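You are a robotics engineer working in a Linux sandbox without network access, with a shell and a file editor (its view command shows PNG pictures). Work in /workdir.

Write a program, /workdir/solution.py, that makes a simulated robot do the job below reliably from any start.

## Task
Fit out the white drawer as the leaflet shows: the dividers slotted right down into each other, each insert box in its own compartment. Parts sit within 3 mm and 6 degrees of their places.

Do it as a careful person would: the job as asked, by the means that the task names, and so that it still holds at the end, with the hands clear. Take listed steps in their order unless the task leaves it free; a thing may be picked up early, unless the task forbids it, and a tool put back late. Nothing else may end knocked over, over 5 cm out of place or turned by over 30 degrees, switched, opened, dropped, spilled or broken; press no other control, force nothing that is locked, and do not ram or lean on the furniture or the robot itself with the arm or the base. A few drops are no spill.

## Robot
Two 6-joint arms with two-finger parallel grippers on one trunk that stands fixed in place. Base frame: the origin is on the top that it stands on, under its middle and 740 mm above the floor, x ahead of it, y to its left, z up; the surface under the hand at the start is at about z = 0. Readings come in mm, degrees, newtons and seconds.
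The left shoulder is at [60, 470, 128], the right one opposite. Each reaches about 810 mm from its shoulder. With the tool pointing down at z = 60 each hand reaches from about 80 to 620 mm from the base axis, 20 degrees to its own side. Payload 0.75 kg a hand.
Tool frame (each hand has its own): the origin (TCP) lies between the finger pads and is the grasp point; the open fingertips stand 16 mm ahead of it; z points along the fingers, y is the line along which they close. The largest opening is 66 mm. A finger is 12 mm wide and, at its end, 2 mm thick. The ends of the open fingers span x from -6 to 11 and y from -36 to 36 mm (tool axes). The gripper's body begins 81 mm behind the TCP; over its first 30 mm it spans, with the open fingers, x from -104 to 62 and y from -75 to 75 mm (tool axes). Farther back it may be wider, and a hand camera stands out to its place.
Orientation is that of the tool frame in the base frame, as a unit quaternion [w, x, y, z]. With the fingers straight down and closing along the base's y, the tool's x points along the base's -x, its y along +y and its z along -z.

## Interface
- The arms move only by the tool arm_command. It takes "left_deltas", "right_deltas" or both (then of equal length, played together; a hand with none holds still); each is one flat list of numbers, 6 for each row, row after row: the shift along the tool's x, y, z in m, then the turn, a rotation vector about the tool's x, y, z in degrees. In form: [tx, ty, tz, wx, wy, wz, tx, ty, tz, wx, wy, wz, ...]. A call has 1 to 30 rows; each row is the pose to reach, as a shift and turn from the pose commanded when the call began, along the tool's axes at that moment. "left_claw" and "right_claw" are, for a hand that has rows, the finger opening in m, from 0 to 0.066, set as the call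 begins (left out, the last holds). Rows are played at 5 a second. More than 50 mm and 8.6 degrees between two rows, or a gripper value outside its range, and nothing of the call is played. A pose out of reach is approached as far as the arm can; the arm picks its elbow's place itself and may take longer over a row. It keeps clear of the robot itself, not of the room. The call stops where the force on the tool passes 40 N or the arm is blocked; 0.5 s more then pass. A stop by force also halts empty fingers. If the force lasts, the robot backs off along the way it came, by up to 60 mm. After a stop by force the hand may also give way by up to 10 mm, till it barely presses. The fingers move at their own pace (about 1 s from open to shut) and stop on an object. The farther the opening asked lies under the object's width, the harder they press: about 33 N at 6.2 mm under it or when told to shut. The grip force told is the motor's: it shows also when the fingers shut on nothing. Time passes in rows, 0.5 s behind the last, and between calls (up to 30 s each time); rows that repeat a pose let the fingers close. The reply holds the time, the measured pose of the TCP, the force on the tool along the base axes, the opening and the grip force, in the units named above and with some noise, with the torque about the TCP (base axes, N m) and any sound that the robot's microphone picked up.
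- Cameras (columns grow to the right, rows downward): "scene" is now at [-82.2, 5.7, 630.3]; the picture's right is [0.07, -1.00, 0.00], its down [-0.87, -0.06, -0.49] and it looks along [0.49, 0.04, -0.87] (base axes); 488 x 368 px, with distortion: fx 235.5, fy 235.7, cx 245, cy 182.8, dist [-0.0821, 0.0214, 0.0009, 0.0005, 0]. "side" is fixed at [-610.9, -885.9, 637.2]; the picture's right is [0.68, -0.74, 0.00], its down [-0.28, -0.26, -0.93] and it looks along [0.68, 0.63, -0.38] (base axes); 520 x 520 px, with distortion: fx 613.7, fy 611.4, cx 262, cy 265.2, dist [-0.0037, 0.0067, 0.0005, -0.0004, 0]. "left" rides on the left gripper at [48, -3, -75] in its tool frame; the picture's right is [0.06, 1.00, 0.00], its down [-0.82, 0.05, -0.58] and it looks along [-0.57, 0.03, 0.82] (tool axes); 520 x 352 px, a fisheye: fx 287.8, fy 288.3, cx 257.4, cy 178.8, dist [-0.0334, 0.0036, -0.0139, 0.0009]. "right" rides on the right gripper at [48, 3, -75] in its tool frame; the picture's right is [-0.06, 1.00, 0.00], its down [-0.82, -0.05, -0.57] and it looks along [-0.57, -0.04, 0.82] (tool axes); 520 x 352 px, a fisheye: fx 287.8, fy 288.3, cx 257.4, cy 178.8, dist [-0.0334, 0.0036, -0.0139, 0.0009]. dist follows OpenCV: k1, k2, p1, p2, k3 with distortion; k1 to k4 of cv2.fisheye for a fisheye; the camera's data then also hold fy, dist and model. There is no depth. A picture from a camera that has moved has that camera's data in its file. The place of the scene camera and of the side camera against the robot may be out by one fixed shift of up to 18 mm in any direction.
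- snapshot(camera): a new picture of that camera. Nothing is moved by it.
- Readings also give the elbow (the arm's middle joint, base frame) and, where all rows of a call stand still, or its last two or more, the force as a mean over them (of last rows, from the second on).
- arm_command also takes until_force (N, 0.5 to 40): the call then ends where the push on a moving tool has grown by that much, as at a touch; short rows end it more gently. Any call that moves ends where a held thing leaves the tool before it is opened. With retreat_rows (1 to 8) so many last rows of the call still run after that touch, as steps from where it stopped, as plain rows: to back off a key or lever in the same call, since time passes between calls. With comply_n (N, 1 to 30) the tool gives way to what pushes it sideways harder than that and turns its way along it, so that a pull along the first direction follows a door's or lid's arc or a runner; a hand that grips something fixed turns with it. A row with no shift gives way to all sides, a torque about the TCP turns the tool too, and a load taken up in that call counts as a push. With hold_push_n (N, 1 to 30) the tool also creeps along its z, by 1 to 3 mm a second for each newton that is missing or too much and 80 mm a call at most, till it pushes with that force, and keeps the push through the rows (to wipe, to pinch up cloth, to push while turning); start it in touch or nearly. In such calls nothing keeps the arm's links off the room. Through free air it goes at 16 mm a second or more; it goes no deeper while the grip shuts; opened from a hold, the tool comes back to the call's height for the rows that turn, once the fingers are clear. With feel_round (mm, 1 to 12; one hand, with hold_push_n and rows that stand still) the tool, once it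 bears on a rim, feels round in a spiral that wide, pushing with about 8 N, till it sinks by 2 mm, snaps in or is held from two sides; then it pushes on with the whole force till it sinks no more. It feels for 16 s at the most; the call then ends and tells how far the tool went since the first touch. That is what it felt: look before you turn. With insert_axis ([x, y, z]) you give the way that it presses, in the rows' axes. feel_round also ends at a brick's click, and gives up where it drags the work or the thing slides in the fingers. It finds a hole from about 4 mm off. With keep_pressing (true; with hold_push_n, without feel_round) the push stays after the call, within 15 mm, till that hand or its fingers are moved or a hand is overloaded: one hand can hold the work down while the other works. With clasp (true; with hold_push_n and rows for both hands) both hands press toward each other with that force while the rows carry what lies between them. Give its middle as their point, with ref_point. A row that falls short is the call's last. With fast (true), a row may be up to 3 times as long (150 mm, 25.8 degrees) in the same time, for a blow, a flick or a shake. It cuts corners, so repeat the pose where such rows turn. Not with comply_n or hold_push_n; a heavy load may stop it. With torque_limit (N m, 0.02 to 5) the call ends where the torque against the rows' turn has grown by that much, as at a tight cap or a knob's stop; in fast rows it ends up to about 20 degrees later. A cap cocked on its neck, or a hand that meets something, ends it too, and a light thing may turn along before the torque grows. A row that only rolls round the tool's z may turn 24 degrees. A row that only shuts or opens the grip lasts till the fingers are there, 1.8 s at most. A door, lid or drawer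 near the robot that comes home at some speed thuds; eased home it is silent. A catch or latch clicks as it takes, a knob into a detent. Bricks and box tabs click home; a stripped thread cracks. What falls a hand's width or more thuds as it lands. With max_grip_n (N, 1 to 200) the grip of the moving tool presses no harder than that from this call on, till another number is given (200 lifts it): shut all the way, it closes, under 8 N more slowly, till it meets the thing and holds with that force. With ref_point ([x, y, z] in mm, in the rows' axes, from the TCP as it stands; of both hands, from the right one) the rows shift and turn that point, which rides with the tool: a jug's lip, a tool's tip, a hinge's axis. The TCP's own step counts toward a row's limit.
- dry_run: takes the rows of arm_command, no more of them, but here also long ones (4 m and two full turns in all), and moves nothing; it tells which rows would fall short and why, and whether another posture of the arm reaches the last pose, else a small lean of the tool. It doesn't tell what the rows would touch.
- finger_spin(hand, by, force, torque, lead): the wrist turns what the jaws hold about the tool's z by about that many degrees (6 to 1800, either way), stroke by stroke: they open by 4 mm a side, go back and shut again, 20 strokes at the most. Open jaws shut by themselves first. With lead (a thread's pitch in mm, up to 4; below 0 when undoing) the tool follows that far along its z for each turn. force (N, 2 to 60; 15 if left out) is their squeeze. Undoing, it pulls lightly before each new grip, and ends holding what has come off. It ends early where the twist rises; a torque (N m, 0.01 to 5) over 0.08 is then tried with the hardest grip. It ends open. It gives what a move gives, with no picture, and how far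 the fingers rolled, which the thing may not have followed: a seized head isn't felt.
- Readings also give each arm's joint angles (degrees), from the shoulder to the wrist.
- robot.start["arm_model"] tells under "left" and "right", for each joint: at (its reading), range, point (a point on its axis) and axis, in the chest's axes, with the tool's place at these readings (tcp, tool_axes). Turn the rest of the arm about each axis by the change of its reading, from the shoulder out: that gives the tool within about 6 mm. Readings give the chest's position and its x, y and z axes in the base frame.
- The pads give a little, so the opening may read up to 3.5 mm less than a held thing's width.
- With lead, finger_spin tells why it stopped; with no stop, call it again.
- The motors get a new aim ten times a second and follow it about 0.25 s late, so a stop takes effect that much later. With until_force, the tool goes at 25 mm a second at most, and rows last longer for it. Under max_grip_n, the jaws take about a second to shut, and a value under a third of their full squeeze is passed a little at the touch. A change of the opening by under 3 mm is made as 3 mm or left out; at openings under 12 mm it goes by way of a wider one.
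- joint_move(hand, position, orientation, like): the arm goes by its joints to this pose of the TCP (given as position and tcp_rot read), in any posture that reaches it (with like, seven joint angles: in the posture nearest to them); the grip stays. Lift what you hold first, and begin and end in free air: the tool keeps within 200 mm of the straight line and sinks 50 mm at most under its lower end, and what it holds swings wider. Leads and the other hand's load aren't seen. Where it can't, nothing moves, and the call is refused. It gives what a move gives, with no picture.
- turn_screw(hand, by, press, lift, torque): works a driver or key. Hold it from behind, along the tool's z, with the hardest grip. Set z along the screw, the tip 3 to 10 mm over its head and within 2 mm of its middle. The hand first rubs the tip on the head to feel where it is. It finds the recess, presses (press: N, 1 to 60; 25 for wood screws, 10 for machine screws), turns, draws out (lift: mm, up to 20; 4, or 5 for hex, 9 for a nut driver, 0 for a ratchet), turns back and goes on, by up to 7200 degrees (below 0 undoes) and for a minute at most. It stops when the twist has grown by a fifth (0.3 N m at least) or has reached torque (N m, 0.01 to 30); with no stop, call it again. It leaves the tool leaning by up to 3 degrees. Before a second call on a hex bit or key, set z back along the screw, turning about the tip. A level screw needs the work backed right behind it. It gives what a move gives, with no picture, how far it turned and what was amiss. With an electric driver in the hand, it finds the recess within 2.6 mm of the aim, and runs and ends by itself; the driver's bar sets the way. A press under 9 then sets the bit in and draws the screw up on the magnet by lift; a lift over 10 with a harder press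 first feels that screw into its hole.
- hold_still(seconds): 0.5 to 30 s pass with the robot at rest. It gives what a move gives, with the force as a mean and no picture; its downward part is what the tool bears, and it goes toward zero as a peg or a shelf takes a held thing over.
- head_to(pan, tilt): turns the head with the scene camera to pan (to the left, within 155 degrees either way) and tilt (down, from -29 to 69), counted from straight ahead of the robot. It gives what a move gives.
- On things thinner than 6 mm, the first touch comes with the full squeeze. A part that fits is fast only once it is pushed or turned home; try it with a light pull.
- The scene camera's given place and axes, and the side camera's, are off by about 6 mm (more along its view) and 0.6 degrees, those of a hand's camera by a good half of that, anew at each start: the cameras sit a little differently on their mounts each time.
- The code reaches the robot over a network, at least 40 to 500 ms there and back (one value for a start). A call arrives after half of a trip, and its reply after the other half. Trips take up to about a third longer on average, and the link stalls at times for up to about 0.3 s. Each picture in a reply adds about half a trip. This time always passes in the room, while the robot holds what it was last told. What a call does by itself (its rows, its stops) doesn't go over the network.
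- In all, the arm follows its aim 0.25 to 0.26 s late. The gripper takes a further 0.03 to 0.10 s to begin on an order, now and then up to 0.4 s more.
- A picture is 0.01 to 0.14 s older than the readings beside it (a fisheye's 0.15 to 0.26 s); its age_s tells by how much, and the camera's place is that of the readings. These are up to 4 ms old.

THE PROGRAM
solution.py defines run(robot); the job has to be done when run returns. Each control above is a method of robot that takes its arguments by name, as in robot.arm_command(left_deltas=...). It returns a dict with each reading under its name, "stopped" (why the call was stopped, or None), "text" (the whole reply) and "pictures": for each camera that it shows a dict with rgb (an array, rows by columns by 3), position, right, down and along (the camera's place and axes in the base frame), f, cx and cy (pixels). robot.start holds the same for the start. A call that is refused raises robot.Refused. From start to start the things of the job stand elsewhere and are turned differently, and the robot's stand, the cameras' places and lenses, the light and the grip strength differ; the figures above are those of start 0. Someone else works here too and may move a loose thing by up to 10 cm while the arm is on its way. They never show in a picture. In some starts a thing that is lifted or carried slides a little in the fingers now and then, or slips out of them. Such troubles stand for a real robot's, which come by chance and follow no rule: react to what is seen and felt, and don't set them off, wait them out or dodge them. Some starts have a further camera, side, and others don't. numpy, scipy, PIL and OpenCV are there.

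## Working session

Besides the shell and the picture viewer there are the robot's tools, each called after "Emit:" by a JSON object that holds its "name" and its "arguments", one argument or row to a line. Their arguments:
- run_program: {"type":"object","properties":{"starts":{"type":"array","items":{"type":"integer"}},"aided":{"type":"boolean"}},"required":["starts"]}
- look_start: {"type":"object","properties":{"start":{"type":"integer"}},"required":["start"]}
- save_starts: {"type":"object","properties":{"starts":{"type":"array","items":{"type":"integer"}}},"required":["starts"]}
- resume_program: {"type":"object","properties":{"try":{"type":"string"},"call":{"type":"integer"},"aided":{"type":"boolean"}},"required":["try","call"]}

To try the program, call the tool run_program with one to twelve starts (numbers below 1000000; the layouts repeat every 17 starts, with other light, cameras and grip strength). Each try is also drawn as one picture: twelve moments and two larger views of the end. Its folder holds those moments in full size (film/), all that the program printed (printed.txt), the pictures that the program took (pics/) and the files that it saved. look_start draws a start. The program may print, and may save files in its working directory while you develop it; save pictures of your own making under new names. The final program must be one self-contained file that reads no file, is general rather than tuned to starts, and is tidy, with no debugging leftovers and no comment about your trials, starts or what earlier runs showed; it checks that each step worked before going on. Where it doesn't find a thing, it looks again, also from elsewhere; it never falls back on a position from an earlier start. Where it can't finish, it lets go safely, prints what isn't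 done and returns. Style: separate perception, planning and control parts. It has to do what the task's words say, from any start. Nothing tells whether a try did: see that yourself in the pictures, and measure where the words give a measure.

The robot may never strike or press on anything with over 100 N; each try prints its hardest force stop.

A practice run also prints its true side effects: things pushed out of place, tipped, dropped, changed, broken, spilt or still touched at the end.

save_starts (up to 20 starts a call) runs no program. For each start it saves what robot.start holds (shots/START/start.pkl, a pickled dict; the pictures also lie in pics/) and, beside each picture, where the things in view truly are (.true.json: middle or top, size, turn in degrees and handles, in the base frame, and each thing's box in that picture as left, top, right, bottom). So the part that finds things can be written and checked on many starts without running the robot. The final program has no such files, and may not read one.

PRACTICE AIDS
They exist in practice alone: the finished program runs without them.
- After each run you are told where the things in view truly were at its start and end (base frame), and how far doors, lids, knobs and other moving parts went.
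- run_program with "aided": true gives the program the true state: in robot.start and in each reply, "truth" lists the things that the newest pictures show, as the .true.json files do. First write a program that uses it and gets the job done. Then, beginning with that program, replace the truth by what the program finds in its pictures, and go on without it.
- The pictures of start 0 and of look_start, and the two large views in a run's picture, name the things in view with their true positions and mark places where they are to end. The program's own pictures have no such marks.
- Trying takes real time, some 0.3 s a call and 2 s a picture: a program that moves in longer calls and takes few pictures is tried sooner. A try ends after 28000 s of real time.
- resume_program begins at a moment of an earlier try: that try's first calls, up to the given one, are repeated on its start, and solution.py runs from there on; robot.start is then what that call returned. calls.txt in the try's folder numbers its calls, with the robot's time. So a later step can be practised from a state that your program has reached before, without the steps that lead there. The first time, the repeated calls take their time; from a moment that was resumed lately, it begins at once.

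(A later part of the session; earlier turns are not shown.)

```bash
cd /workdir && cat src/f_survey.py src/g_world.py
```

```text
# ======================================================================
# Perception: finding things on the table and reading the leaflet
# ======================================================================

STANDING = np.array([1, 1, 0.002, 0.002, 0.002, 1])      # what may vary of a thing that stands on a level top
PLAN_CENTRE, PLAN_SCALE = np.array([126.3, 0, 69.7]), 0.514      # the plan from above, on the leaflet
COMPARTMENTS = [(PITCH * (column - 1.5), PITCH * (row - 1)) for row in range(3) for column in range(4)]
# For each kind: how it may stand on the table, and the turns worth trying.
STANCES = {"drawer": ([pose()], range(0, 360, 15)), "leaflet": ([turn(X, -SHEET_LEAN)], range(-135, -44, 15)),
           "long holder": ([pose()], range(0, 180, 15)), "short holder": ([pose()], range(0, 180, 15)),
           "red": ([pose()], range(0, 90, 30)), "blue": ([pose()], range(0, 90, 30))}


def explained(view, things):
    """Mask of the pixels that show known things, but for the leaflet's foot: things may stand before that."""
    pixels = view.coarse(2)[0]
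    distance, surface, _ = view.trace(things, pixels)
    low = distance > np.linalg.norm(view.on_level(pixels, 15.0) - view.camera.world[:3, 3], axis=-1)
    mask = np.isfinite(distance) & ~((surface == PAPER) & low)
    return cv2.dilate(cv2.resize(mask.astype(np.uint8), tuple(view.picture.size)), np.ones((3, 3), np.uint8))


def search_table(belief, view, others, group):
    """Looks all over the table for group[0], with what rides on it, and leaves it at its likeliest place.

    Tells whether it is there.
    """
    root, things = group[0], others + group
    postures, yaws = STANCES[root.kind]
    scale, change = 2 if root.kind in BOXES + DIVIDERS else 4, yaws.step / 3
    rest = View(view.picture, view.camera, view.hidden | explained(view, others))

    def slid(spot, seen, drawn, reach, scale):
        x, y, yaw, posture = spot
        root.local = on_table(x, y, yaw) @ postures[posture]
        likeness, shift = seen.match_colours(drawn, group, reach, scale)
        dx, dy, _ = view.on_level(view.project(root.middle) + shift, root.middle[2]) - root.middle
        taken = any(other.contains(root.middle + (dx, dy, 0)) for other in others if other.kind == root.kind)
        return 0.0 if taken else likeness, (x + dx, y + dy, yaw, posture)

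    def leading(tries, count):
        kept = []
        for _, new in sorted(tries, reverse=True):
            if all(new[2:] != old[2:] or np.hypot(new[0] - old[0], new[1] - old[1]) > 30 for old in kept[:count]):
                kept.append(new)
        return kept[:count]

    places = view.on_level(view.coarse(72)[0], 30.0).reshape(-1, 3)[:, :2]
    spots = [(x, y, yaw, posture) for x, y in places if 20 < x < 750 and abs(y) < 620
             for yaw in yaws for posture in range(len(postures))]
    spots = leading([slid(spot, rest, group, 48, scale) for spot in spots], 12)
    spots = [slid(spot, view, things, 8, scale)[1] for spot in spots]
    spots = leading([slid((x, y, yaw + turned, posture), view, things, 8, scale // 2)
                     for x, y, yaw, posture in spots for turned in (-change, 0, change)], 6)
    start, results = belief.save(), []
    for x, y, yaw, posture in spots:
        belief.restore(start)
        root.local = on_table(x, y, yaw) @ postures[posture]
        belief.reset(root, spread(8, change) * STANDING, inverse(postures[posture]))
        support = belief.fit([view], things, group, (6, 3, 3)).support()
        results.append((support * view.match_colours(things, group, 0, 1)[0], support, belief.save()))
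    merit, support, best = max(results, key=lambda result: result[0])
    note('search', root.kind, merit, support)
    found = support > 0.78 and merit > (0.25 if root.kind == "leaflet" else 0.45)
    belief.restore(best if found else start)
    return found


def read_plan(view, things, leaflet):
    """The compartments (x, y in the drawer) that the plan gives to each colour, or None if it can't be read."""
    patch = np.array(list(itertools.product((-5, 0, 5), [0], (-5, 0, 5))))
    centres = PLAN_CENTRE + PLAN_SCALE * np.insert(COMPARTMENTS, 1, 0, axis=1)
    pixels = view.project(apply(leaflet.world, centres[:, None] + patch))
    shown = view.shows(pixels) & (view.trace(things, pixels)[1] == PAPER)
    colours = looks_of(sample(view.picture.rgb, pixels))[..., :2]
    colours -= np.median(colours, (0, 1))
    plan = {}
    for kind, surface in zip(BOXES, (RED, BLUE)):
        share = colours @ LOOKS[surface, :2] / (LOOKS[surface, :2] ** 2).sum()
        votes = ((share > 0.35) & shown).sum(1)
        plan[kind] = [place for place, vote, seen in zip(COMPARTMENTS, votes, shown.sum(1)) if vote > seen / 2]
    return plan if all(len(places) == 2 for places in plan.values()) else None


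# ======================================================================
# Perception: the picture of the world that the program keeps
# ======================================================================

class World:
    """The hands, the cameras and the things, with what is known of their places."""

    JOINT_DOUBT = np.radians([0.8, 0.8, 1.2, 3.0, 3.0, 3.0])
    JOINT_DRIFT = np.radians([0.25, 0.45, 0.45, 0.65, 0.65, 0.5])       # over a radian of travel
    SEEN, CLEARLY_SEEN = 0.55, 0.75       # shares of a thing's edges that have to be found

    def __init__(self, start):
        self.belief, self.things, self.hands, self.cameras = Belief(), [], {}, {}
        for name in HANDS:
            hand = self.hands[name] = Hand(name, Chain(start["arm_model"][name], np.round(start["chest position"])))
            hand.read(start)
            self.belief.reset(hand, self.JOINT_DOUBT)
        self.drawer, self.leaflet = Frame(pose(), kind="drawer"), Frame(pose(), kind="leaflet")
        self.missing, self.plan = [self.drawer, self.leaflet], None
        for kind, slots in HOLDER_SLOTS.items():
            holder = Frame(pose(), kind=kind + " holder")
            self.missing += [holder] + [Frame(pose((0, y, HOLDER_FLOOR)), holder, kind) for y in slots]
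        self.missing += [Frame(pose(), kind=kind) for kind in BOXES * 2]
        for thing in self.missing:
            self.belief.reset(thing, spread((1, 0.4, 0.05), (1, 0.05, 0.3)))

    def read(self, reply):
        for hand in self.hands.values():
            before = hand.motors
            hand.read(reply)
            travel = np.linalg.norm(hand.motors - before)
            self.belief.loosen(hand, self.JOINT_DRIFT * (0.03 + min(travel, 1.0)))

    def of_kind(self, *kinds):
        return [thing for thing in self.things if thing.kind in kinds]

    def riders(self, frame):
        return [thing for thing in self.things if thing.rides_on(frame)]

    def balls(self, hand):
        return arm_balls(hand.chain, hand.joints, hand.opening)

    def mount_camera(self, hand, shots):
        """Places a hand's camera from (picture, opening) pairs, the last of them taken just now."""
        given = inverse(hand.chain.forward(hand.motors)) @ shots[-1][0].given
        mount, support = fit_mount(given, shots)
        self.cameras[hand.name] = Frame(mount, hand)
        return support > self.SEEN

    def view(self, name, picture):
        if name not in self.cameras:
            self.cameras[name] = Frame(picture.given)
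            self.belief.reset(self.cameras[name], spread(9, 0.5))
        view = View(picture, self.cameras[name])
        for hand in self.hands.values():
            own = hand.name == name
            view.hidden |= finger_mask(view, hand.world, hand.opening) if own else ball_mask(view, self.balls(hand))
        return view

    def blur(self, view, thing):
        """How many pixels a thing may be off in a view (one standard deviation)."""
        points = np.repeat(apply(thing.world, thing.shape.corners), 2, 0)
        _, _, gain = view.across(points, np.tile(view.camera.world[:3, :2].T, (8, 1)), thing.shape.grain)
        frames = [frame for frame in self.belief.frames if thing.rides_on(frame) or view.camera.rides_on(frame)]
        J = np.hstack([view.slopes(frame, points, gain, [thing] * len(points)) for frame in frames])
        return np.sqrt(np.quantile(((J @ self.belief.doubt(*frames)) * J).sum(1), 0.75))

    def track(self, views, focus):
        """Refines everything from new views, searching ever more widely for `focus`. Tells whether it is there."""
        standing = [thing for thing in self.things if thing.parent is None and thing.kind != "leaflet"]
        tracked = [focus] + [thing for root in standing for thing in self.riders(root) if thing is not focus]
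        start, results = self.belief.save(), []
        for surprise in (0, 1, 3):
            self.belief.restore(start)
            for thing in standing:
                self.belief.loosen(thing, spread(0.15, 0.08) * STANDING * (1 + 12 * surprise * focus.rides_on(thing)))
            for hand in self.hands.values():
                self.belief.loosen(hand, self.JOINT_DRIFT * min(surprise, 2))
            blur = max(self.blur(view, focus) for view in views)
            if blur > 7 or surprise:
                fit = self.belief.fit(views, self.things, tracked, (14, 10, 4, 3), slide=44 + 8 * surprise)
            else:
                fit = self.belief.fit(views, self.things, tracked, (14, 7, 3, 3) if blur > 2 else (7, 3, 3))
            results.append((fit.support(focus) + fit.support() - 0.04 * surprise, fit.support(focus), self.belief.save()))
            note_fit(fit, focus, blur)
            if min(fit.support(focus), fit.support()) > self.CLEARLY_SEEN:
                break
        _, support, best = max(results, key=lambda result: result[0])
        self.belief.restore(best if support > self.SEEN else start)
        return support > self.SEEN

    def lose(self, thing):
        lost = self.riders(thing)
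        self.missing += lost
        self.things = [other for other in self.things if other not in lost]

    def take_stock(self, view):
        """Counts as missing whatever is no longer where it was."""
        for thing in self.things:
            self.belief.loosen(thing, spread(0.3, 0.2) * STANDING)
        fit = self.belief.fit([view], self.things, self.things, (5, 3, 3))
        note('stock', *['%s %.2f' % (thing.kind, fit.support(thing)) for thing in self.things])
        for thing in self.things:
            if fit.support(thing) < self.SEEN:
                self.lose(thing)

    def search(self, view):
        """Looks for the missing things in a view, and for the leaflet's plan."""
        for root in [thing for thing in self.missing if thing.parent not in self.missing]:
            root.attach(None)
            group = [thing for thing in self.missing if thing.rides_on(root)]
            if search_table(self.belief, view, self.things, group):
                self.things += group
                self.missing = [thing for thing in self.missing if thing not in group]
                note('found', root.kind, root.world[:3, 3], yaw_of(root.world))
        if self.plan is None and self.leaflet in self.things and self.track([view], self.leaflet):
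            self.plan = read_plan(view, self.things, self.leaflet)
```

```bash
cd /workdir && cat src/h_plan.py src/i_arm.py
```

```text
# ======================================================================
# Planning: reach, clearance, grips, look-outs and routes
# ======================================================================

DOWN = turn(Y, 180)                     # the tool, pointing down
FINGERTIPS = pose((3.8, 0, 16.5))       # the middle of the fingers' ends, in the tool frame
LEAST_BEND = np.radians(20)             # of the elbow
OPEN = {"long": 26.0, "short": 26.0, "red": 66.0, "blue": 66.0}
LET_GO = {"long": 18.0, "short": 18.0, "red": 58.0, "blue": 58.0}
MAST = np.vstack([beads((50, 0, 20), (50, 0, 60), 48, 2), beads((45, 0, 90), (-150, 0, 550), 24, 14)])


def posture(hand, tool, spare=0.0):
    """Joint angles for a tool pose, or None if that leaves less than `spare` degrees to a limit."""
    chain, joints = hand.chain, hand.chain.solve(tool)
    if joints is None or joints[2] - chain.crook < LEAST_BEND + np.radians(spare):
        return None
    room = (joints - hand.error - chain.limits.T) * [[1], [-1]]
    return joints if room.min() > np.radians(2 + spare) else None


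def posture_near(hand, tool):
    """Like posture, but leans the tool as far as it takes to reach the point."""
    outward = unit((tool[:3, 3] - hand.chain.shoulder) * (1, 1, 0))
    for lean in sorted(range(-30, 41, 2), key=abs):
        joints = posture(hand, pose(tool[:3, 3], turn(np.cross(outward, Z), lean)[:3, :3] @ tool[:3, :3]))
        if joints is not None:
            return joints
    return None


def above(T, height):
    return pose(Z * height) @ T


def distance_to(things, balls):
    """The least distance from spheres to things and to the table."""
    least = (balls[:, 2] - balls[:, 3]).min()
    for thing in things:
        centres = apply(inverse(thing.world), balls[:, :3])[:, None]
        outside = np.maximum(np.maximum(thing.shape.low - centres, centres - thing.shape.high), 0)
        least = min(least, (np.sqrt((outside ** 2).sum(-1).min(1)) - balls[:, 3]).min())
    return least


def distance_between(balls, others):
    return (cdist(balls[:, :3], others[:, :3]) - balls[:, 3:] - others[:, 3]).min()


def outline_balls(thing):
    """Points over a held part, in the tool frame."""
    low, high = thing.shape.extent
    points = list(itertools.product(*[np.linspace(a, b, int((b - a) / 25) + 2) for a, b in zip(low, high)]))
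    return np.c_[apply(thing.local, points), np.zeros(len(points))]


def clearance(world, hand, joints):
    """How far an arm in a posture, with what it holds, stays from everything else."""
    held, T = world.riders(hand), hand.chain.forward(joints)
    other, = [arm for arm in world.hands.values() if arm is not hand]
    balls = np.vstack(arm_balls(hand.chain, joints, hand.opening)
                      + [np.c_[apply(T, group[:, :3]), group[:, 3]] for group in map(outline_balls, held)])
    return min(distance_to([thing for thing in world.things if thing not in held], balls),
               distance_between(balls, MAST), distance_between(balls, np.vstack(world.balls(other))) - 15)


def route(world, hand, goal, wanted=30.0):
    """Postures from where the arm is to the goal, with straight joint moves between them; None if there is no way."""
    start, dice = hand.joints, np.random.default_rng(0)
    ends = [(hand.chain.forward(q)[:3, 3], clearance(world, hand, q)) for q in (start, goal)]

    def free(a, b):
        steps = np.linspace(a, b, int(np.abs((b - a) * (1, 1, 1, 0.6, 0.6, 0.3)).max() / 0.05) + 3)[1:-1]
        for q in dice.permutation(steps):
            point = hand.chain.forward(q)[:3, 3]
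            needed = min(wanted, *[room - 4 + 0.15 * np.linalg.norm(point - end) for end, room in ends])
            if clearance(world, hand, q) < needed:
                return False
        return True

    if free(start, goal):
        return [goal]
    for boldness in np.linspace(0.1, 1.0, 150):
        stops = np.linspace(start, goal, 2 + dice.integers(1, 3))[1:-1]
        stops = stops + boldness * dice.normal((0, -0.4, 0, 0, 0, 0), (0.5, 0.4, 0.4, 0, 0.2, 0.6), stops.shape)
        stops = np.clip(stops, *(hand.chain.limits + (0.3, -0.3)).T)
        way = [start, *stops, goal]
        if all(clearance(world, hand, q) > wanted for q in stops) and all(map(free, way, way[1:])):
            return way[1:]
    return None


def grips(kind):
    """Tool poses on an upright part, each with what speaks against it."""
    if kind in BOXES:
        spots, turns, height, leans = [0.0], (0, 90, 180, 270), BOX_HEIGHT - 12, range(-30, 31, 10)
    else:
        spots = (-81.0, -27.0, 27.0, 81.0) if kind == "long" else (-52.0, 0.0, 52.0)
        turns, height, leans = (0, 180), 23.0, range(-30, 31, 5)
    for spot, yaw, lean in itertools.product(spots, turns, leans):
        grip = turn(Z, yaw) @ pose((spot, 0, height)) @ DOWN @ turn(Y, lean) @ inverse(FINGERTIPS)
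        yield grip, (spot / 45) ** 2 + spot / 200 + (lean / 15) ** 2


def strain(hand, tool, rise, opening, things):
    """What speaks against working at a tool pose and rising from it; infinite if it can't be done."""
    low, high = posture(hand, tool, 5), posture(hand, above(tool, rise), 5)
    if low is None or high is None:
        return np.inf
    balls = np.vstack(arm_balls(hand.chain, low, opening))
    room = min(distance_to(things, balls), distance_between(balls, MAST))
    stretch = np.degrees(high[2] - hand.chain.crook)
    return np.inf if room < 1.5 else 3 / room + (25 / stretch) ** 2 + (low[5] / 3) ** 2


def twins(kind, place):
    """The poses in which a part looks the same."""
    return [place @ turn(Z, yaw) for yaw in range(0, 360, 90 if kind in BOXES else 180)]


def plan_transfer(world, parts, seats):
    """The easiest (hand, part, grip, seat) of the best way to share the parts out among the seats, or None."""
    kind, best = parts[0].kind, {}
    for hand, (grip, cost) in itertools.product(world.hands.values(), grips(kind)):
        takes = [strain(hand, part.world @ grip, 25, OPEN[kind], [t for t in world.things if t is not part])
                 for part in parts]
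        for j, seat in enumerate(seats if min(takes) < np.inf else ()):
            for twin in twins(kind, seat):
                tool = above(world.drawer.world @ twin @ grip, 7 if kind in BOXES else 0)
                put = strain(hand, tool, 60, LET_GO[kind], [t for t in world.things if t not in parts])
                for i, take in enumerate(takes):
                    if cost + take + put < best.get((i, j), [np.inf])[0]:
                        best[i, j] = cost + take + put, hand, parts[i], grip, twin
    pairings = [[best[pair] for pair in enumerate(order) if pair in best]
                for order in itertools.permutations(range(max(len(parts), len(seats))))]
    transfers = min(pairings, key=lambda pairing: (-len(pairing), sum(transfer[0] for transfer in pairing)))
    return min(transfers, key=lambda transfer: transfer[0])[1:] if transfers else None


def plan_lookout(world, hand, target, busy):
    """A posture from which a hand's camera sees a point well while the other arm takes up the spheres `busy`."""
    mount, along, options = world.cameras[hand.name].local, world.drawer.world[:2, 0], []
    for bearing, height, reach in itertools.product(range(0, 360, 15), (30, 42, 54), (220, 260, 300, 360)):
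        camera = pose(target) @ turn(Z, bearing) @ turn(X, 90 + height) @ pose(-Z * reach) @ turn(X, -3)
        joints = posture(hand, camera @ inverse(mount), 8)
        if joints is not None:
            options.append((reach + 120 * (1 - abs(unit(camera[:2, 2]) @ along)) + abs(height - 42), joints))
    for _, joints in sorted(options, key=lambda option: option[0]):
        balls = np.vstack(arm_balls(hand.chain, joints, 66))
        if distance_between(balls, np.vstack([busy, MAST])) > 45 and distance_to(world.things, balls) > 35:
            return joints
    return None


def parking(hand):
    side = np.sign(hand.chain.shoulder[1])
    return hand.chain.solve(on_table(250, side * 400, -side * 20, 260) @ DOWN)


# ======================================================================
# Control: moving the arms
# ======================================================================

class Trouble(Exception):
    """A step did not work."""


class Play:
    """Learns how far the motors stay from their aims.

    Its unknowns: how the pose that the robot holds as commanded differs from ours (6), each joint's bias (6) and
    friction (6), and what the arm's weight adds to the shoulder's bias and friction (2).
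    """

    JITTER = np.radians([0.11, 0.15, 0.24, 0.15, 0.22, 0.18])

    def __init__(self, hand):
        self.hand = hand
        self.state = np.radians(np.r_[np.zeros(6), 0, 0, 0.1, 0, 0, 0, 0.28, 0.27, 0.37, 0.13, 0.07, 0.27, 1.7, 0.6])
        self.covariance = np.diag(np.radians(np.r_[np.zeros(6), np.full(6, 0.2), np.full(6, 0.05), 0.2, 0.05]) ** 2)
        self.lose_track()

    def lose_track(self):
        """The commanded pose is no longer known, only that it is near the tool's."""
        self.anchor, self.state[:6] = self.hand.world[:3, 3], 0
        self.covariance[:6] = self.covariance[:, :6] = 0
        self.covariance[:6, :6] = np.diag(spread((3, 3, 7), 0.8) ** 2)

    def _terms(self, joints, directions):
        _, points, axes = self.hand.chain.frames(joints)
        shifted = np.linalg.inv(np.hstack([np.cross(axes, self.anchor - points), axes]).T)
        weight = np.eye(6)[1] * (np.linalg.norm((points[2:4] - points[1])[:, :2], axis=1) @ (0.00083, 0.00129))
        return np.c_[shifted, np.eye(6), -np.diag(directions), weight, -weight * directions]

    def lag(self, joints, directions):
        return self._terms(joints, directions) @ self.state

    def variance(self, joints, directions):
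        terms = self._terms(joints, directions)
        return terms @ self.covariance @ terms.T + np.diag(self.JITTER ** 2)

    def drift(self, travel):
        self.covariance[6:12, 6:12] += np.diag((self.JITTER * (0.08 + min(travel, 0.3))) ** 2)

    def learn(self, joints, directions, lag):
        moved = directions != 0
        terms = self._terms(joints, directions)[moved]
        gain = np.linalg.solve(self.variance(joints, directions)[np.ix_(moved, moved)], terms @ self.covariance).T
        self.state = self.state + gain @ (lag[moved] - terms @ self.state)
        self.covariance = self.covariance - gain @ terms @ self.covariance


class Arm:
    """Drives one arm so that its hand truly gets to the wanted postures."""

    ROWS = 28         # in one call

    def __init__(self, robot, world, name):
        self.robot, self.world, self.name, self.hand = robot, world, name, world.hands[name]
        self.aim, self.play = self.hand.motors, Play(self.hand)

    def send(self, aims, claw=None, **options):
        """Plays one row for each set of joint aims."""
        chain = self.hand.chain
        for first in range(0, len(aims), self.ROWS):
            batch = aims[first:first + self.ROWS]
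            rows = np.array([offset(chain.forward(self.aim), chain.forward(aim)) for aim in batch])
            options[self.name + "_deltas"] = np.c_[rows[:, :3] / 1000, np.degrees(rows[:, 3:])].ravel().tolist()
            if claw is not None:
                options[self.name + "_claw"] = claw / 1000
            reply = self.robot.arm_command(**options)
            self.world.read(reply)
            self.aim = batch[-1]
            if reply["stopped"]:
                self.play.lose_track()
                self.aim = self.hand.motors - self.play.lag(self.hand.motors, np.zeros(6))
                raise Trouble(reply["stopped"])

    def follow(self, postures, free=True, claw=None):
        """Goes through postures, one a row, leading each joint by its lag. In `free` air the lags are learnt."""
        motors = np.vstack([self.hand.motors, np.array(postures) - self.hand.error])
        aims, mark, directions = [], motors[0], np.zeros(6)
        for row in motors[1:]:
            moves = np.abs(row - mark) > np.radians(0.02)
            mark, directions = np.where(moves, row, mark), np.where(moves, np.sign(row - mark), directions)
            aims.append(row - self.play.lag(row, directions))
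        self.play.drift(np.linalg.norm(motors[-1] - motors[0]))
        self.send(aims + aims[-1:] * 2, claw)
        if free:
            self.play.learn(self.hand.motors, directions, self.hand.motors - self.aim)

    def travel(self, goal, claw=None):
        """Goes to a posture on a route clear of everything."""
        stops = route(self.world, self.hand, goal)
        if stops is None:
            raise Trouble(f"the {self.name} arm finds no clear way")
        postures = [self.hand.joints]
        for stop in stops:
            start = postures[-1]
            poses = [self.hand.chain.forward(q) for q in np.linspace(start, stop, 9)]
            rows = int(8 * (np.max(list(map(gap, poses, poses[1:])), 0) / (28, 5.2)).max()) + 3
            postures += [start + (stop - start) * t * t * (3 - 2 * t) for t in np.linspace(0, 1, rows + 1)[1:]]
        self.follow(postures[1:], claw=claw)

    def reach(self, tool):
        joints = posture_near(self.hand, tool)
        if joints is None:
            raise Trouble(f"a place is out of the {self.name} arm's reach")
        return joints

    def trace(self, tools, free=True, claw=None):
        """Goes through tool poses, one a row."""
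        self.follow([self.reach(tool) for tool in tools], free, claw)

    def glide(self, tool, pace=12.0, free=True, claw=None):
        """Goes straight to a tool pose, by `pace` mm a row."""
        start = self.hand.world
        rows = int(max(np.divide(gap(start, tool), (pace, pace / 3)))) + 2
        self.trace([nudge(start, offset(start, tool) * t) for t in np.linspace(0, 1, rows + 1)[1:]], free, claw)

    def inch(self, point, goal, leeway):
        """A small move of a pose that rides on the hand toward a goal, given the leeway along each of its axes.

        Every joint that moves brings its own scatter, so only those are used that gain more than they spoil.
        """
        rider = inverse(self.hand.world) @ point
        J = np.array([offset(point, nudge(self.hand.world, column * 1e-4) @ rider) for column in self.hand.basis().T])
        J, miss = J.T / 1e-4 / leeway[:, None], offset(point, goal) / leeway
        scatter = np.diag(self.play.variance(self.hand.motors, np.zeros(6))) * (J ** 2).sum(0)

        def tried(used):
            step = np.linalg.solve((J * used).T @ (J * used) + np.eye(6) / np.radians(6) ** 2, (J * used).T @ miss)
            return ((miss - J @ step) ** 2).sum() + scatter @ used, step

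        _, step = min(map(tried, list(itertools.product((0, 1), repeat=6))[1:]), key=lambda option: option[0])
        self.follow([self.hand.joints + step * t for t in (0.5, 1.0)])

    def grip(self, opening, **options):
        self.send([self.aim] * 5, opening, **options)
```

```bash
cd /workdir && cat src/j_job.py dev/suffix.py dev/b.sh
```

```text
# ======================================================================
# Control: the robot as a whole
# ======================================================================

class Worker:
    """Both arms and the cameras."""

    def __init__(self, robot):
        self.robot, self.world = robot, World(robot.start)
        self.arms = {name: Arm(robot, self.world, name) for name in HANDS}

    def other(self, arm):
        return self.arms[HANDS[1 - HANDS.index(arm.name)]]

    def picture(self, camera):
        return Picture(self.robot.snapshot(camera=camera)["pictures"][camera])

    def look(self, cameras, focus):
        if not self.world.track([self.world.view(name, self.picture(name)) for name in cameras], focus):
            raise Trouble(f"the {focus.kind} part is not where it was")

    def park(self, arm):
        if np.abs(arm.hand.joints - parking(arm.hand)).max() > 0.15:
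            arm.travel(parking(arm.hand))

    def go(self, arm, tools, claw=None):
        """Takes an arm to the first of some tool poses, and the other arm out of the way of them all."""
        postures = [arm.reach(tool) for tool in tools]
        busy = np.vstack([group for joints in postures for group in arm_balls(arm.hand.chain, joints, 66)])
        crowded = distance_between(busy, np.vstack(self.world.balls(self.other(arm).hand))) < 50
        if crowded or route(self.world, arm.hand, postures[0]) is None:
            self.park(self.other(arm))
        arm.travel(postures[0], claw)
        return busy

    def calibrate(self):
        for name, arm in self.arms.items():
            shots = [(Picture(self.robot.start["pictures"][name]), self.robot.start[name + "_width"])]
            arm.grip(14)
            shots.append((self.picture(name), arm.hand.opening))
            self.world.mount_camera(arm.hand, shots)
            arm.travel(parking(arm.hand), claw=66)

    def survey(self):
        world = self.world
        for arm in self.arms.values():
            self.park(arm)
        view = world.view("scene", self.picture("scene"))
        if world.things:
            world.take_stock(view)
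        world.search(view)


# ======================================================================
# Control: fitting one part
# ======================================================================

class Fitting:
    """Brings one part to its seat in the drawer."""

    def __init__(self, worker, hand, part, grip, seat):
        self.worker, self.world, self.arm = worker, worker.world, worker.arms[hand.name]
        self.hand, self.part, self.grip, self.seat = hand, part, grip, seat
        self.eyes = [hand.name]

    def run(self):
        note('=== FIT', self.part.kind, self.hand.name, 'grip', (self.grip @ FINGERTIPS)[:3, 3], 180 - tilt_of(self.grip), 'seat', self.seat[:2, 3], yaw_of(self.seat))
        self.take()
        self.lift()
        self.bring()
        for _ in range(8):
            self.enter()
            if self.sink():
                break
            self.move(above(pose(), 62), pace=6)
            self.watch(touched=True)
        else:
            raise Trouble(f"the {self.part.kind} part does not go in")
        self.release()

    def tool(self, spot):
        """The tool pose that puts the held part at a spot, which is given from its seat."""
        return self.world.drawer.world @ self.seat @ spot @ inverse(self.part.local)

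    @property
    def spot(self):
        return inverse(self.world.drawer.world @ self.seat) @ self.part.world

    def heights(self):
        """The lowest and the highest corner of the part's foot over its seat."""
        corners = self.part.shape.corners
        z = apply(self.spot, corners[corners[:, 2] == 0])[:, 2]
        return z.min(), z.max()

    def move(self, spot, pace):
        self.arm.glide(self.tool(spot), pace, free=False)

    def watch(self, touched=False):
        belief = self.world.belief
        slip = spread((0.5, 0.03, 0.5), (0.05, 3, 0.03)) if touched else spread((0.2, 0.03, 0.2), (0.05, 0.4, 0.03))
        belief.loosen(self.part, slip, inverse(self.part.local) @ FINGERTIPS @ pose(-5 * Z))
        if touched:
            belief.loosen(self.world.drawer, spread(0.7, 0.3) * STANDING)
            belief.loosen(self.hand, self.world.JOINT_DRIFT * 0.3)
        self.worker.look(self.eyes, self.part)
        note('  at', np.array(self.heights()), offset(pose(), self.spot) * _D6, 'F', self.hand.force, 'grip', offset(self.grip @ FINGERTIPS, inverse(self.part.local) @ FINGERTIPS) * _D6)

    def take(self):
        arm, hand, part, grip = self.arm, self.hand, self.part, self.grip
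        self.worker.go(arm, [above(part.world @ grip, height) for height in (85, 0)], OPEN[part.kind])
        self.worker.look(self.eyes, part)
        for height in (34, 0):
            for _ in range(3):
                arm.glide(above(part.world @ grip, height))
                self.worker.look(self.eyes, part)
                miss = offset(above(part.world @ grip, height) @ FINGERTIPS, hand.world @ FINGERTIPS)
                note('  approach', height, miss * _D6)
                if np.all(np.abs(miss) < spread(np.add((2.5, 1.3, 2), height / 15), 2)):
                    break
        arm.grip(0, max_grip_n=16 if part.kind in BOXES else 200)
        note('  width', hand.opening)
        if abs(hand.opening + 1.5 - (BOX if part.kind in BOXES else BOARD)) > 3:
            raise Trouble(f"the fingers missed the {part.kind} part")
        part.attach(hand)
        pinch = grip @ FINGERTIPS
        pinch = nudge(pinch, offset(pinch, inverse(part.local) @ FINGERTIPS) * (1, 0, 1, 0, 1, 0))
        part.local = FINGERTIPS @ inverse(pinch)
        self.world.belief.reset(part, spread((1, 0.3, 1), (1.5, 2, 0.5)), pinch)

    def lift(self):
        self.arm.glide(above(self.hand.world, 30), pace=6, free=False)
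        self.arm.glide(above(self.hand.world, 65))
        self.watch()

    def bring(self):
        helper = self.worker.other(self.arm)
        spots = [above(pose(), 80), pose(), *self.entry()[::4]]
        busy = self.worker.go(self.arm, [self.tool(spot) for spot in spots])
        self.worker.look(self.eyes, self.world.drawer)
        lookout = plan_lookout(self.world, helper.hand, apply(self.world.drawer.world @ self.seat, 50 * Z), busy)
        note('  lookout', lookout)
        if lookout is not None:
            helper.travel(lookout, claw=66)
            self.worker.look([helper.name], self.world.drawer)
        self.eyes = [self.hand.name, "scene" if lookout is None else helper.name]
        self.watch(touched=True)

    def line_up(self, spot, leeway):
        def miss():
            return np.linalg.norm(offset(spot, self.spot) / leeway)

        for patience in (1.6, 1.9, 2.2):
            for _ in range(3):
                if np.any(np.greater(gap(spot, self.spot), (4, 2))):
                    self.arm.glide(self.tool(spot), pace=5)
                else:
                    self.arm.inch(self.part.world, self.tool(spot) @ self.part.local, leeway)
                note('   inch', offset(spot, self.spot) * _D6, miss())
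                if miss() < 1.3:
                    break
            self.watch()
            if miss() < patience:
                break
        note('  lined up', offset(spot, self.spot) * _D6, miss())

    def release(self):
        part = self.part
        self.arm.grip(LET_GO[part.kind], max_grip_n=200)
        part.attach(self.world.drawer)
        part.local = self.seat @ on_table(*np.clip([*self.spot[:2, 3], yaw_of(self.spot)], -0.5, 0.5))
        self.world.belief.reset(part, spread(0.7, 0.7))
        self.arm.glide(above(self.hand.world, 35), pace=7, free=False)
        self.arm.glide(above(self.hand.world, 40))
        self.worker.look(self.eyes, part)
        note('  RELEASED', np.array(self.heights()), offset(pose(), self.spot) * _D6)


class BoxFitting(Fitting):
    def entry(self):
        return [above(pose(), height) for height in np.linspace(60, 40, 7)]

    def enter(self):
        first, *rest = self.entry()
        self.line_up(first, spread((1.1, 1.1, 3), (2, 2, 1.5)))
        self.arm.trace([self.tool(spot) for spot in rest], free=False)
        self.watch(touched=True)

    def sink(self):
        for _ in range(6):
            before = self.heights()[1]
            self.move(above(pose(), before - 6 if before > 43 else max(before - 22, 0)), pace=4)
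            self.watch(touched=True)
            if self.heights()[1] < 4 or self.heights()[1] > before - 1:
                break
        return self.heights()[1] < 12


class DividerFitting(Fitting):
    def entry(self):
        """Leaning, the board sets its low edge on the slots' rims, slides till that catches, and stands up."""
        side = np.sign(apply(inverse(self.world.drawer.world @ self.seat), self.hand.chain.shoulder)[1])
        if self.part.kind == "long":
            keys = [(0, 0, 56, 12, 0), (0, 0, 45, 12, 6), (0, 5, 43, 12, 6), (0, 3.5, 40, 0, 8)]
        else:
            keys = [(-2, 0, 58, 12, 0), (-2, 0, 48, 12, 5), (1.5, 0, 46, 12, 4), (0, 0, 41, 12, 4), (0, 5.5, 39, 12, 6),
                    (0, 3.5, 37, 0, 8)]
        front = -np.sign(self.seat[1, 0])
        path = [keys[0]] + [key for a, b in zip(keys, keys[1:]) for key in np.linspace(a, b, b[-1] + 1)[1:]]
        return [pose((front * x, side * y, z)) @ turn(X, -side * lean) @ pose(-side * Y * BOARD / 2) for x, y, z, lean, _ in path]

    def enter(self):
        first, *rest = self.entry()
        self.line_up(first, spread((0.7, 0.9, 2), (2, 1.2, 0.3 if self.part.kind == "long" else 0.8)))
        self.arm.trace([self.tool(spot) for spot in rest], free=False)
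        self.watch(touched=True)

    def sink(self):
        gates, stalls = (49, 0) if self.part.kind == "long" else (53, 49, 45, 22.5, 0), 0
        for _ in range(14):
            low, high = self.heights()
            if high < 1.5:
                return True
            if stalls > 3 or high > 44 and high - low > 9:
                break
            level = self.spot[2, 3]
            gate = max(gate for gate in gates if gate < high + 1)
            if stalls:
                phases = np.linspace(0, 4 * np.pi, 21)[1:]
                size = 1 + 0.5 * stalls
                note('  wiggle', stalls)
                self.arm.trace([self.tool(pose((size * np.sin(a), 0.7 * size * np.sin(1.5 * a), level - 2 * stalls - a / 3))) for a in phases], free=False)
            else:
                self.move(above(pose(), max(level - 22, min(gate, level) - 5)), pace=3)
            self.watch(touched=True)
            stalls = stalls + 1 if self.heights()[1] > high - 1.5 or abs(self.heights()[1] - gate) < 1 else 0
        return False


# ======================================================================
# The job
# ======================================================================

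def open_seats(world):
    steps = {"long": [pose((0, y, FLOOR)) for y in LONG_AT], "short": [on_table(x, 0, 90, FLOOR) for x in SHORT_AT]}
    steps.update({kind: [pose((x, y, FLOOR)) for x, y in world.plan[kind]] for kind in BOXES})
    for kind, seats in steps.items():
        parts = world.of_kind(kind)
        sits = np.array([[part.parent is world.drawer and gap(part.local, seat)[0] < 3 for seat in seats] for part in parts])
        if not sits.any(0).all():
            return [p for p, s in zip(parts, sits.any(1)) if not s], [p for p, s in zip(seats, sits.any(0)) if not s]


def run(robot):
    worker = Worker(robot)
    world = worker.world
    worker.calibrate()
    for _ in range(5):
        worker.survey()
        if world.missing or not open_seats(world):
            break
        try:
            while open_seats(world):
                hand, part, grip, seat = plan_transfer(world, *open_seats(world))
                (BoxFitting if part.kind in BOXES else DividerFitting)(worker, hand, part, grip, seat).run()
        except Trouble as trouble:
            note('TROUBLE', trouble)
            if part.parent is hand:
                if hand.opening < 2:
                    worker.arms[hand.name].glide(above(hand.world, 60))
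                    worker.survey()
                break
    print([t.kind for t in world.missing], bool(open_seats(world)))


# ---------------------------------------------------------------- dev logging
import pickle as _pk, time as _tm, traceback as _tb, os as _os
np.set_printoptions(suppress=True,precision=1,linewidth=220)
_D6=np.array([1,1,1,57.3,57.3,57.3]); _LOG=[]; _REC=[]; _N={'call':0,'t':0,'truth':None,'look':0}
def note(*a):
    _LOG.append('[%d %.0fs] '%(_N['call'],_N['t'])+' '.join(('%.2f'%x if isinstance(x,(float,np.floating)) else str(x)) for x in a))
def _draw(view,fit,sc=1.2):
    im=np.clip(view.picture.rgb[...,::-1],0,255).astype(np.uint8)
    im=cv2.resize(im,None,fx=sc,fy=sc,interpolation=cv2.INTER_CUBIC)
    cs,_=cv2.findContours(view.hidden,cv2.RETR_LIST,cv2.CHAIN_APPROX_SIMPLE)
    cv2.drawContours(im,[((c+.5)*sc).astype(np.int32) for c in cs],-1,(255,128,0),1)
    o=0
    for p in fit.probes:
        if p.view is view:
            for u,m,c in zip(view.project(p.points) if 0 else p.pixels,fit.matched[o:],p.contrast): cv2.circle(im,tuple((((u+.5)*sc-.5)*16).astype(int)),11,((0,200,0) if m else (0,0,255)) if c else ((200,200,0) if m else (200,0,200)),-1,cv2.LINE_AA,4)
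        o+=len(p.pixels)
    return im
def _state(w):
    fr=list(w.hands.values())+list(w.cameras.values())+w.things
    ix=lambda f:None if f is None else fr.index(f)
    return dict(frames=[dict(local=f.local.copy(),parent=ix(f.parent),kind=f.kind,**({k:getattr(f,k) for k in('motors','error','opening','name')} if isinstance(f,Hand) else {})) for f in fr],cams=list(w.cameras),bf=[ix(f) if f in fr else None for f in w.belief.frames],cov=w.belief.covariance.copy()),fr
_track=World.track; _FITS=[]
def note_fit(fit,focus,blur): _FITS.append((fit,fit.support(focus),fit.support(),blur))
def _tr(self,views,focus,*a,**k):
    st,fr=_state(self); e0={h:x.world.copy() for h,x in self.hands.items()}; l0=focus.local.copy(); _FITS.clear()
    ok=_track(self,views,focus,*a,**k)
    f=max(_FITS,key=lambda r:r[1]+r[2])[0]
    names=[[n for n,c in self.cameras.items() if c is v.camera][0] for v in views]
    _REC.append(dict(state=st,after=_state(self)[0]['frames'],focus=fr.index(focus),pics=[(n,getattr(v.picture,'number',0)) for n,v in zip(names,views)],truth=_N['truth']))
    note('LOOK' if ok and len(_FITS)==1 else 'HARDLY' if ok else 'NOTSEEN',len(_REC)-1,focus.kind,*['sup %.2f all %.2f blur %.1f;'%r[1:] for r in _FITS],*[n[0]+str(offset(e0[n],self.hands[n].world)*_D6) for n in names if n in HANDS],'f',offset(l0,focus.local)*_D6)
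    for n,v in zip(names,views): cv2.imwrite('o%03d_%s.jpg'%(len(_REC)-1,n),_draw(v,f),[1,85])
    return ok
World.track=_tr
_pinit=Picture.__init__
def _pi(self,d): _pinit(self,d); self.number=d.get('number',0)
Picture.__init__=_pi
class _Spy:
    def __init__(s,r): s.r=r; s.start=r.start; s.Refused=r.Refused; s.calls=[]
    def __getattr__(s,n):
        def f(**k):
            r=getattr(s.r,n)(**k); _N['call']+=1; _N['t']=r.get('time_s',_N['t'])
            for p in r.get('pictures',{}).values(): p['number']=_N['call']
            if r.get('truth'): _N['truth']=r['truth']
            s.calls.append((n,k,{a:({c:{x:y for x,y in p.items() if x!='rgb'} for c,p in b.items()} if a=='pictures' else b) for a,b in r.items()}))
            if r.get('stopped') or 'sound' in r: note('STOP/SOUND',r.get('stopped'),r.get('sound'))
            return r
        return f
_run=run
def run(robot):
    spy=_Spy(robot); t0=_tm.time()
    try: _run(spy)
    except Exception:
        note(_tb.format_exc()); print(_tb.format_exc()[-600:])
    note('END real',_tm.time()-t0)
    open('log.txt','w').write('\n'.join(_LOG)+'\n')
    _pk.dump(dict(rec=_REC,calls=spy.calls,start={k:v for k,v in robot.start.items() if k!='pictures'}),open('rec.pkl','wb'))
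#!/bin/bash
cd /workdir; cat src/*.py $1 dev/suffix.py > solution.py; python -c "import ast;ast.parse(open('solution.py').read())"
```

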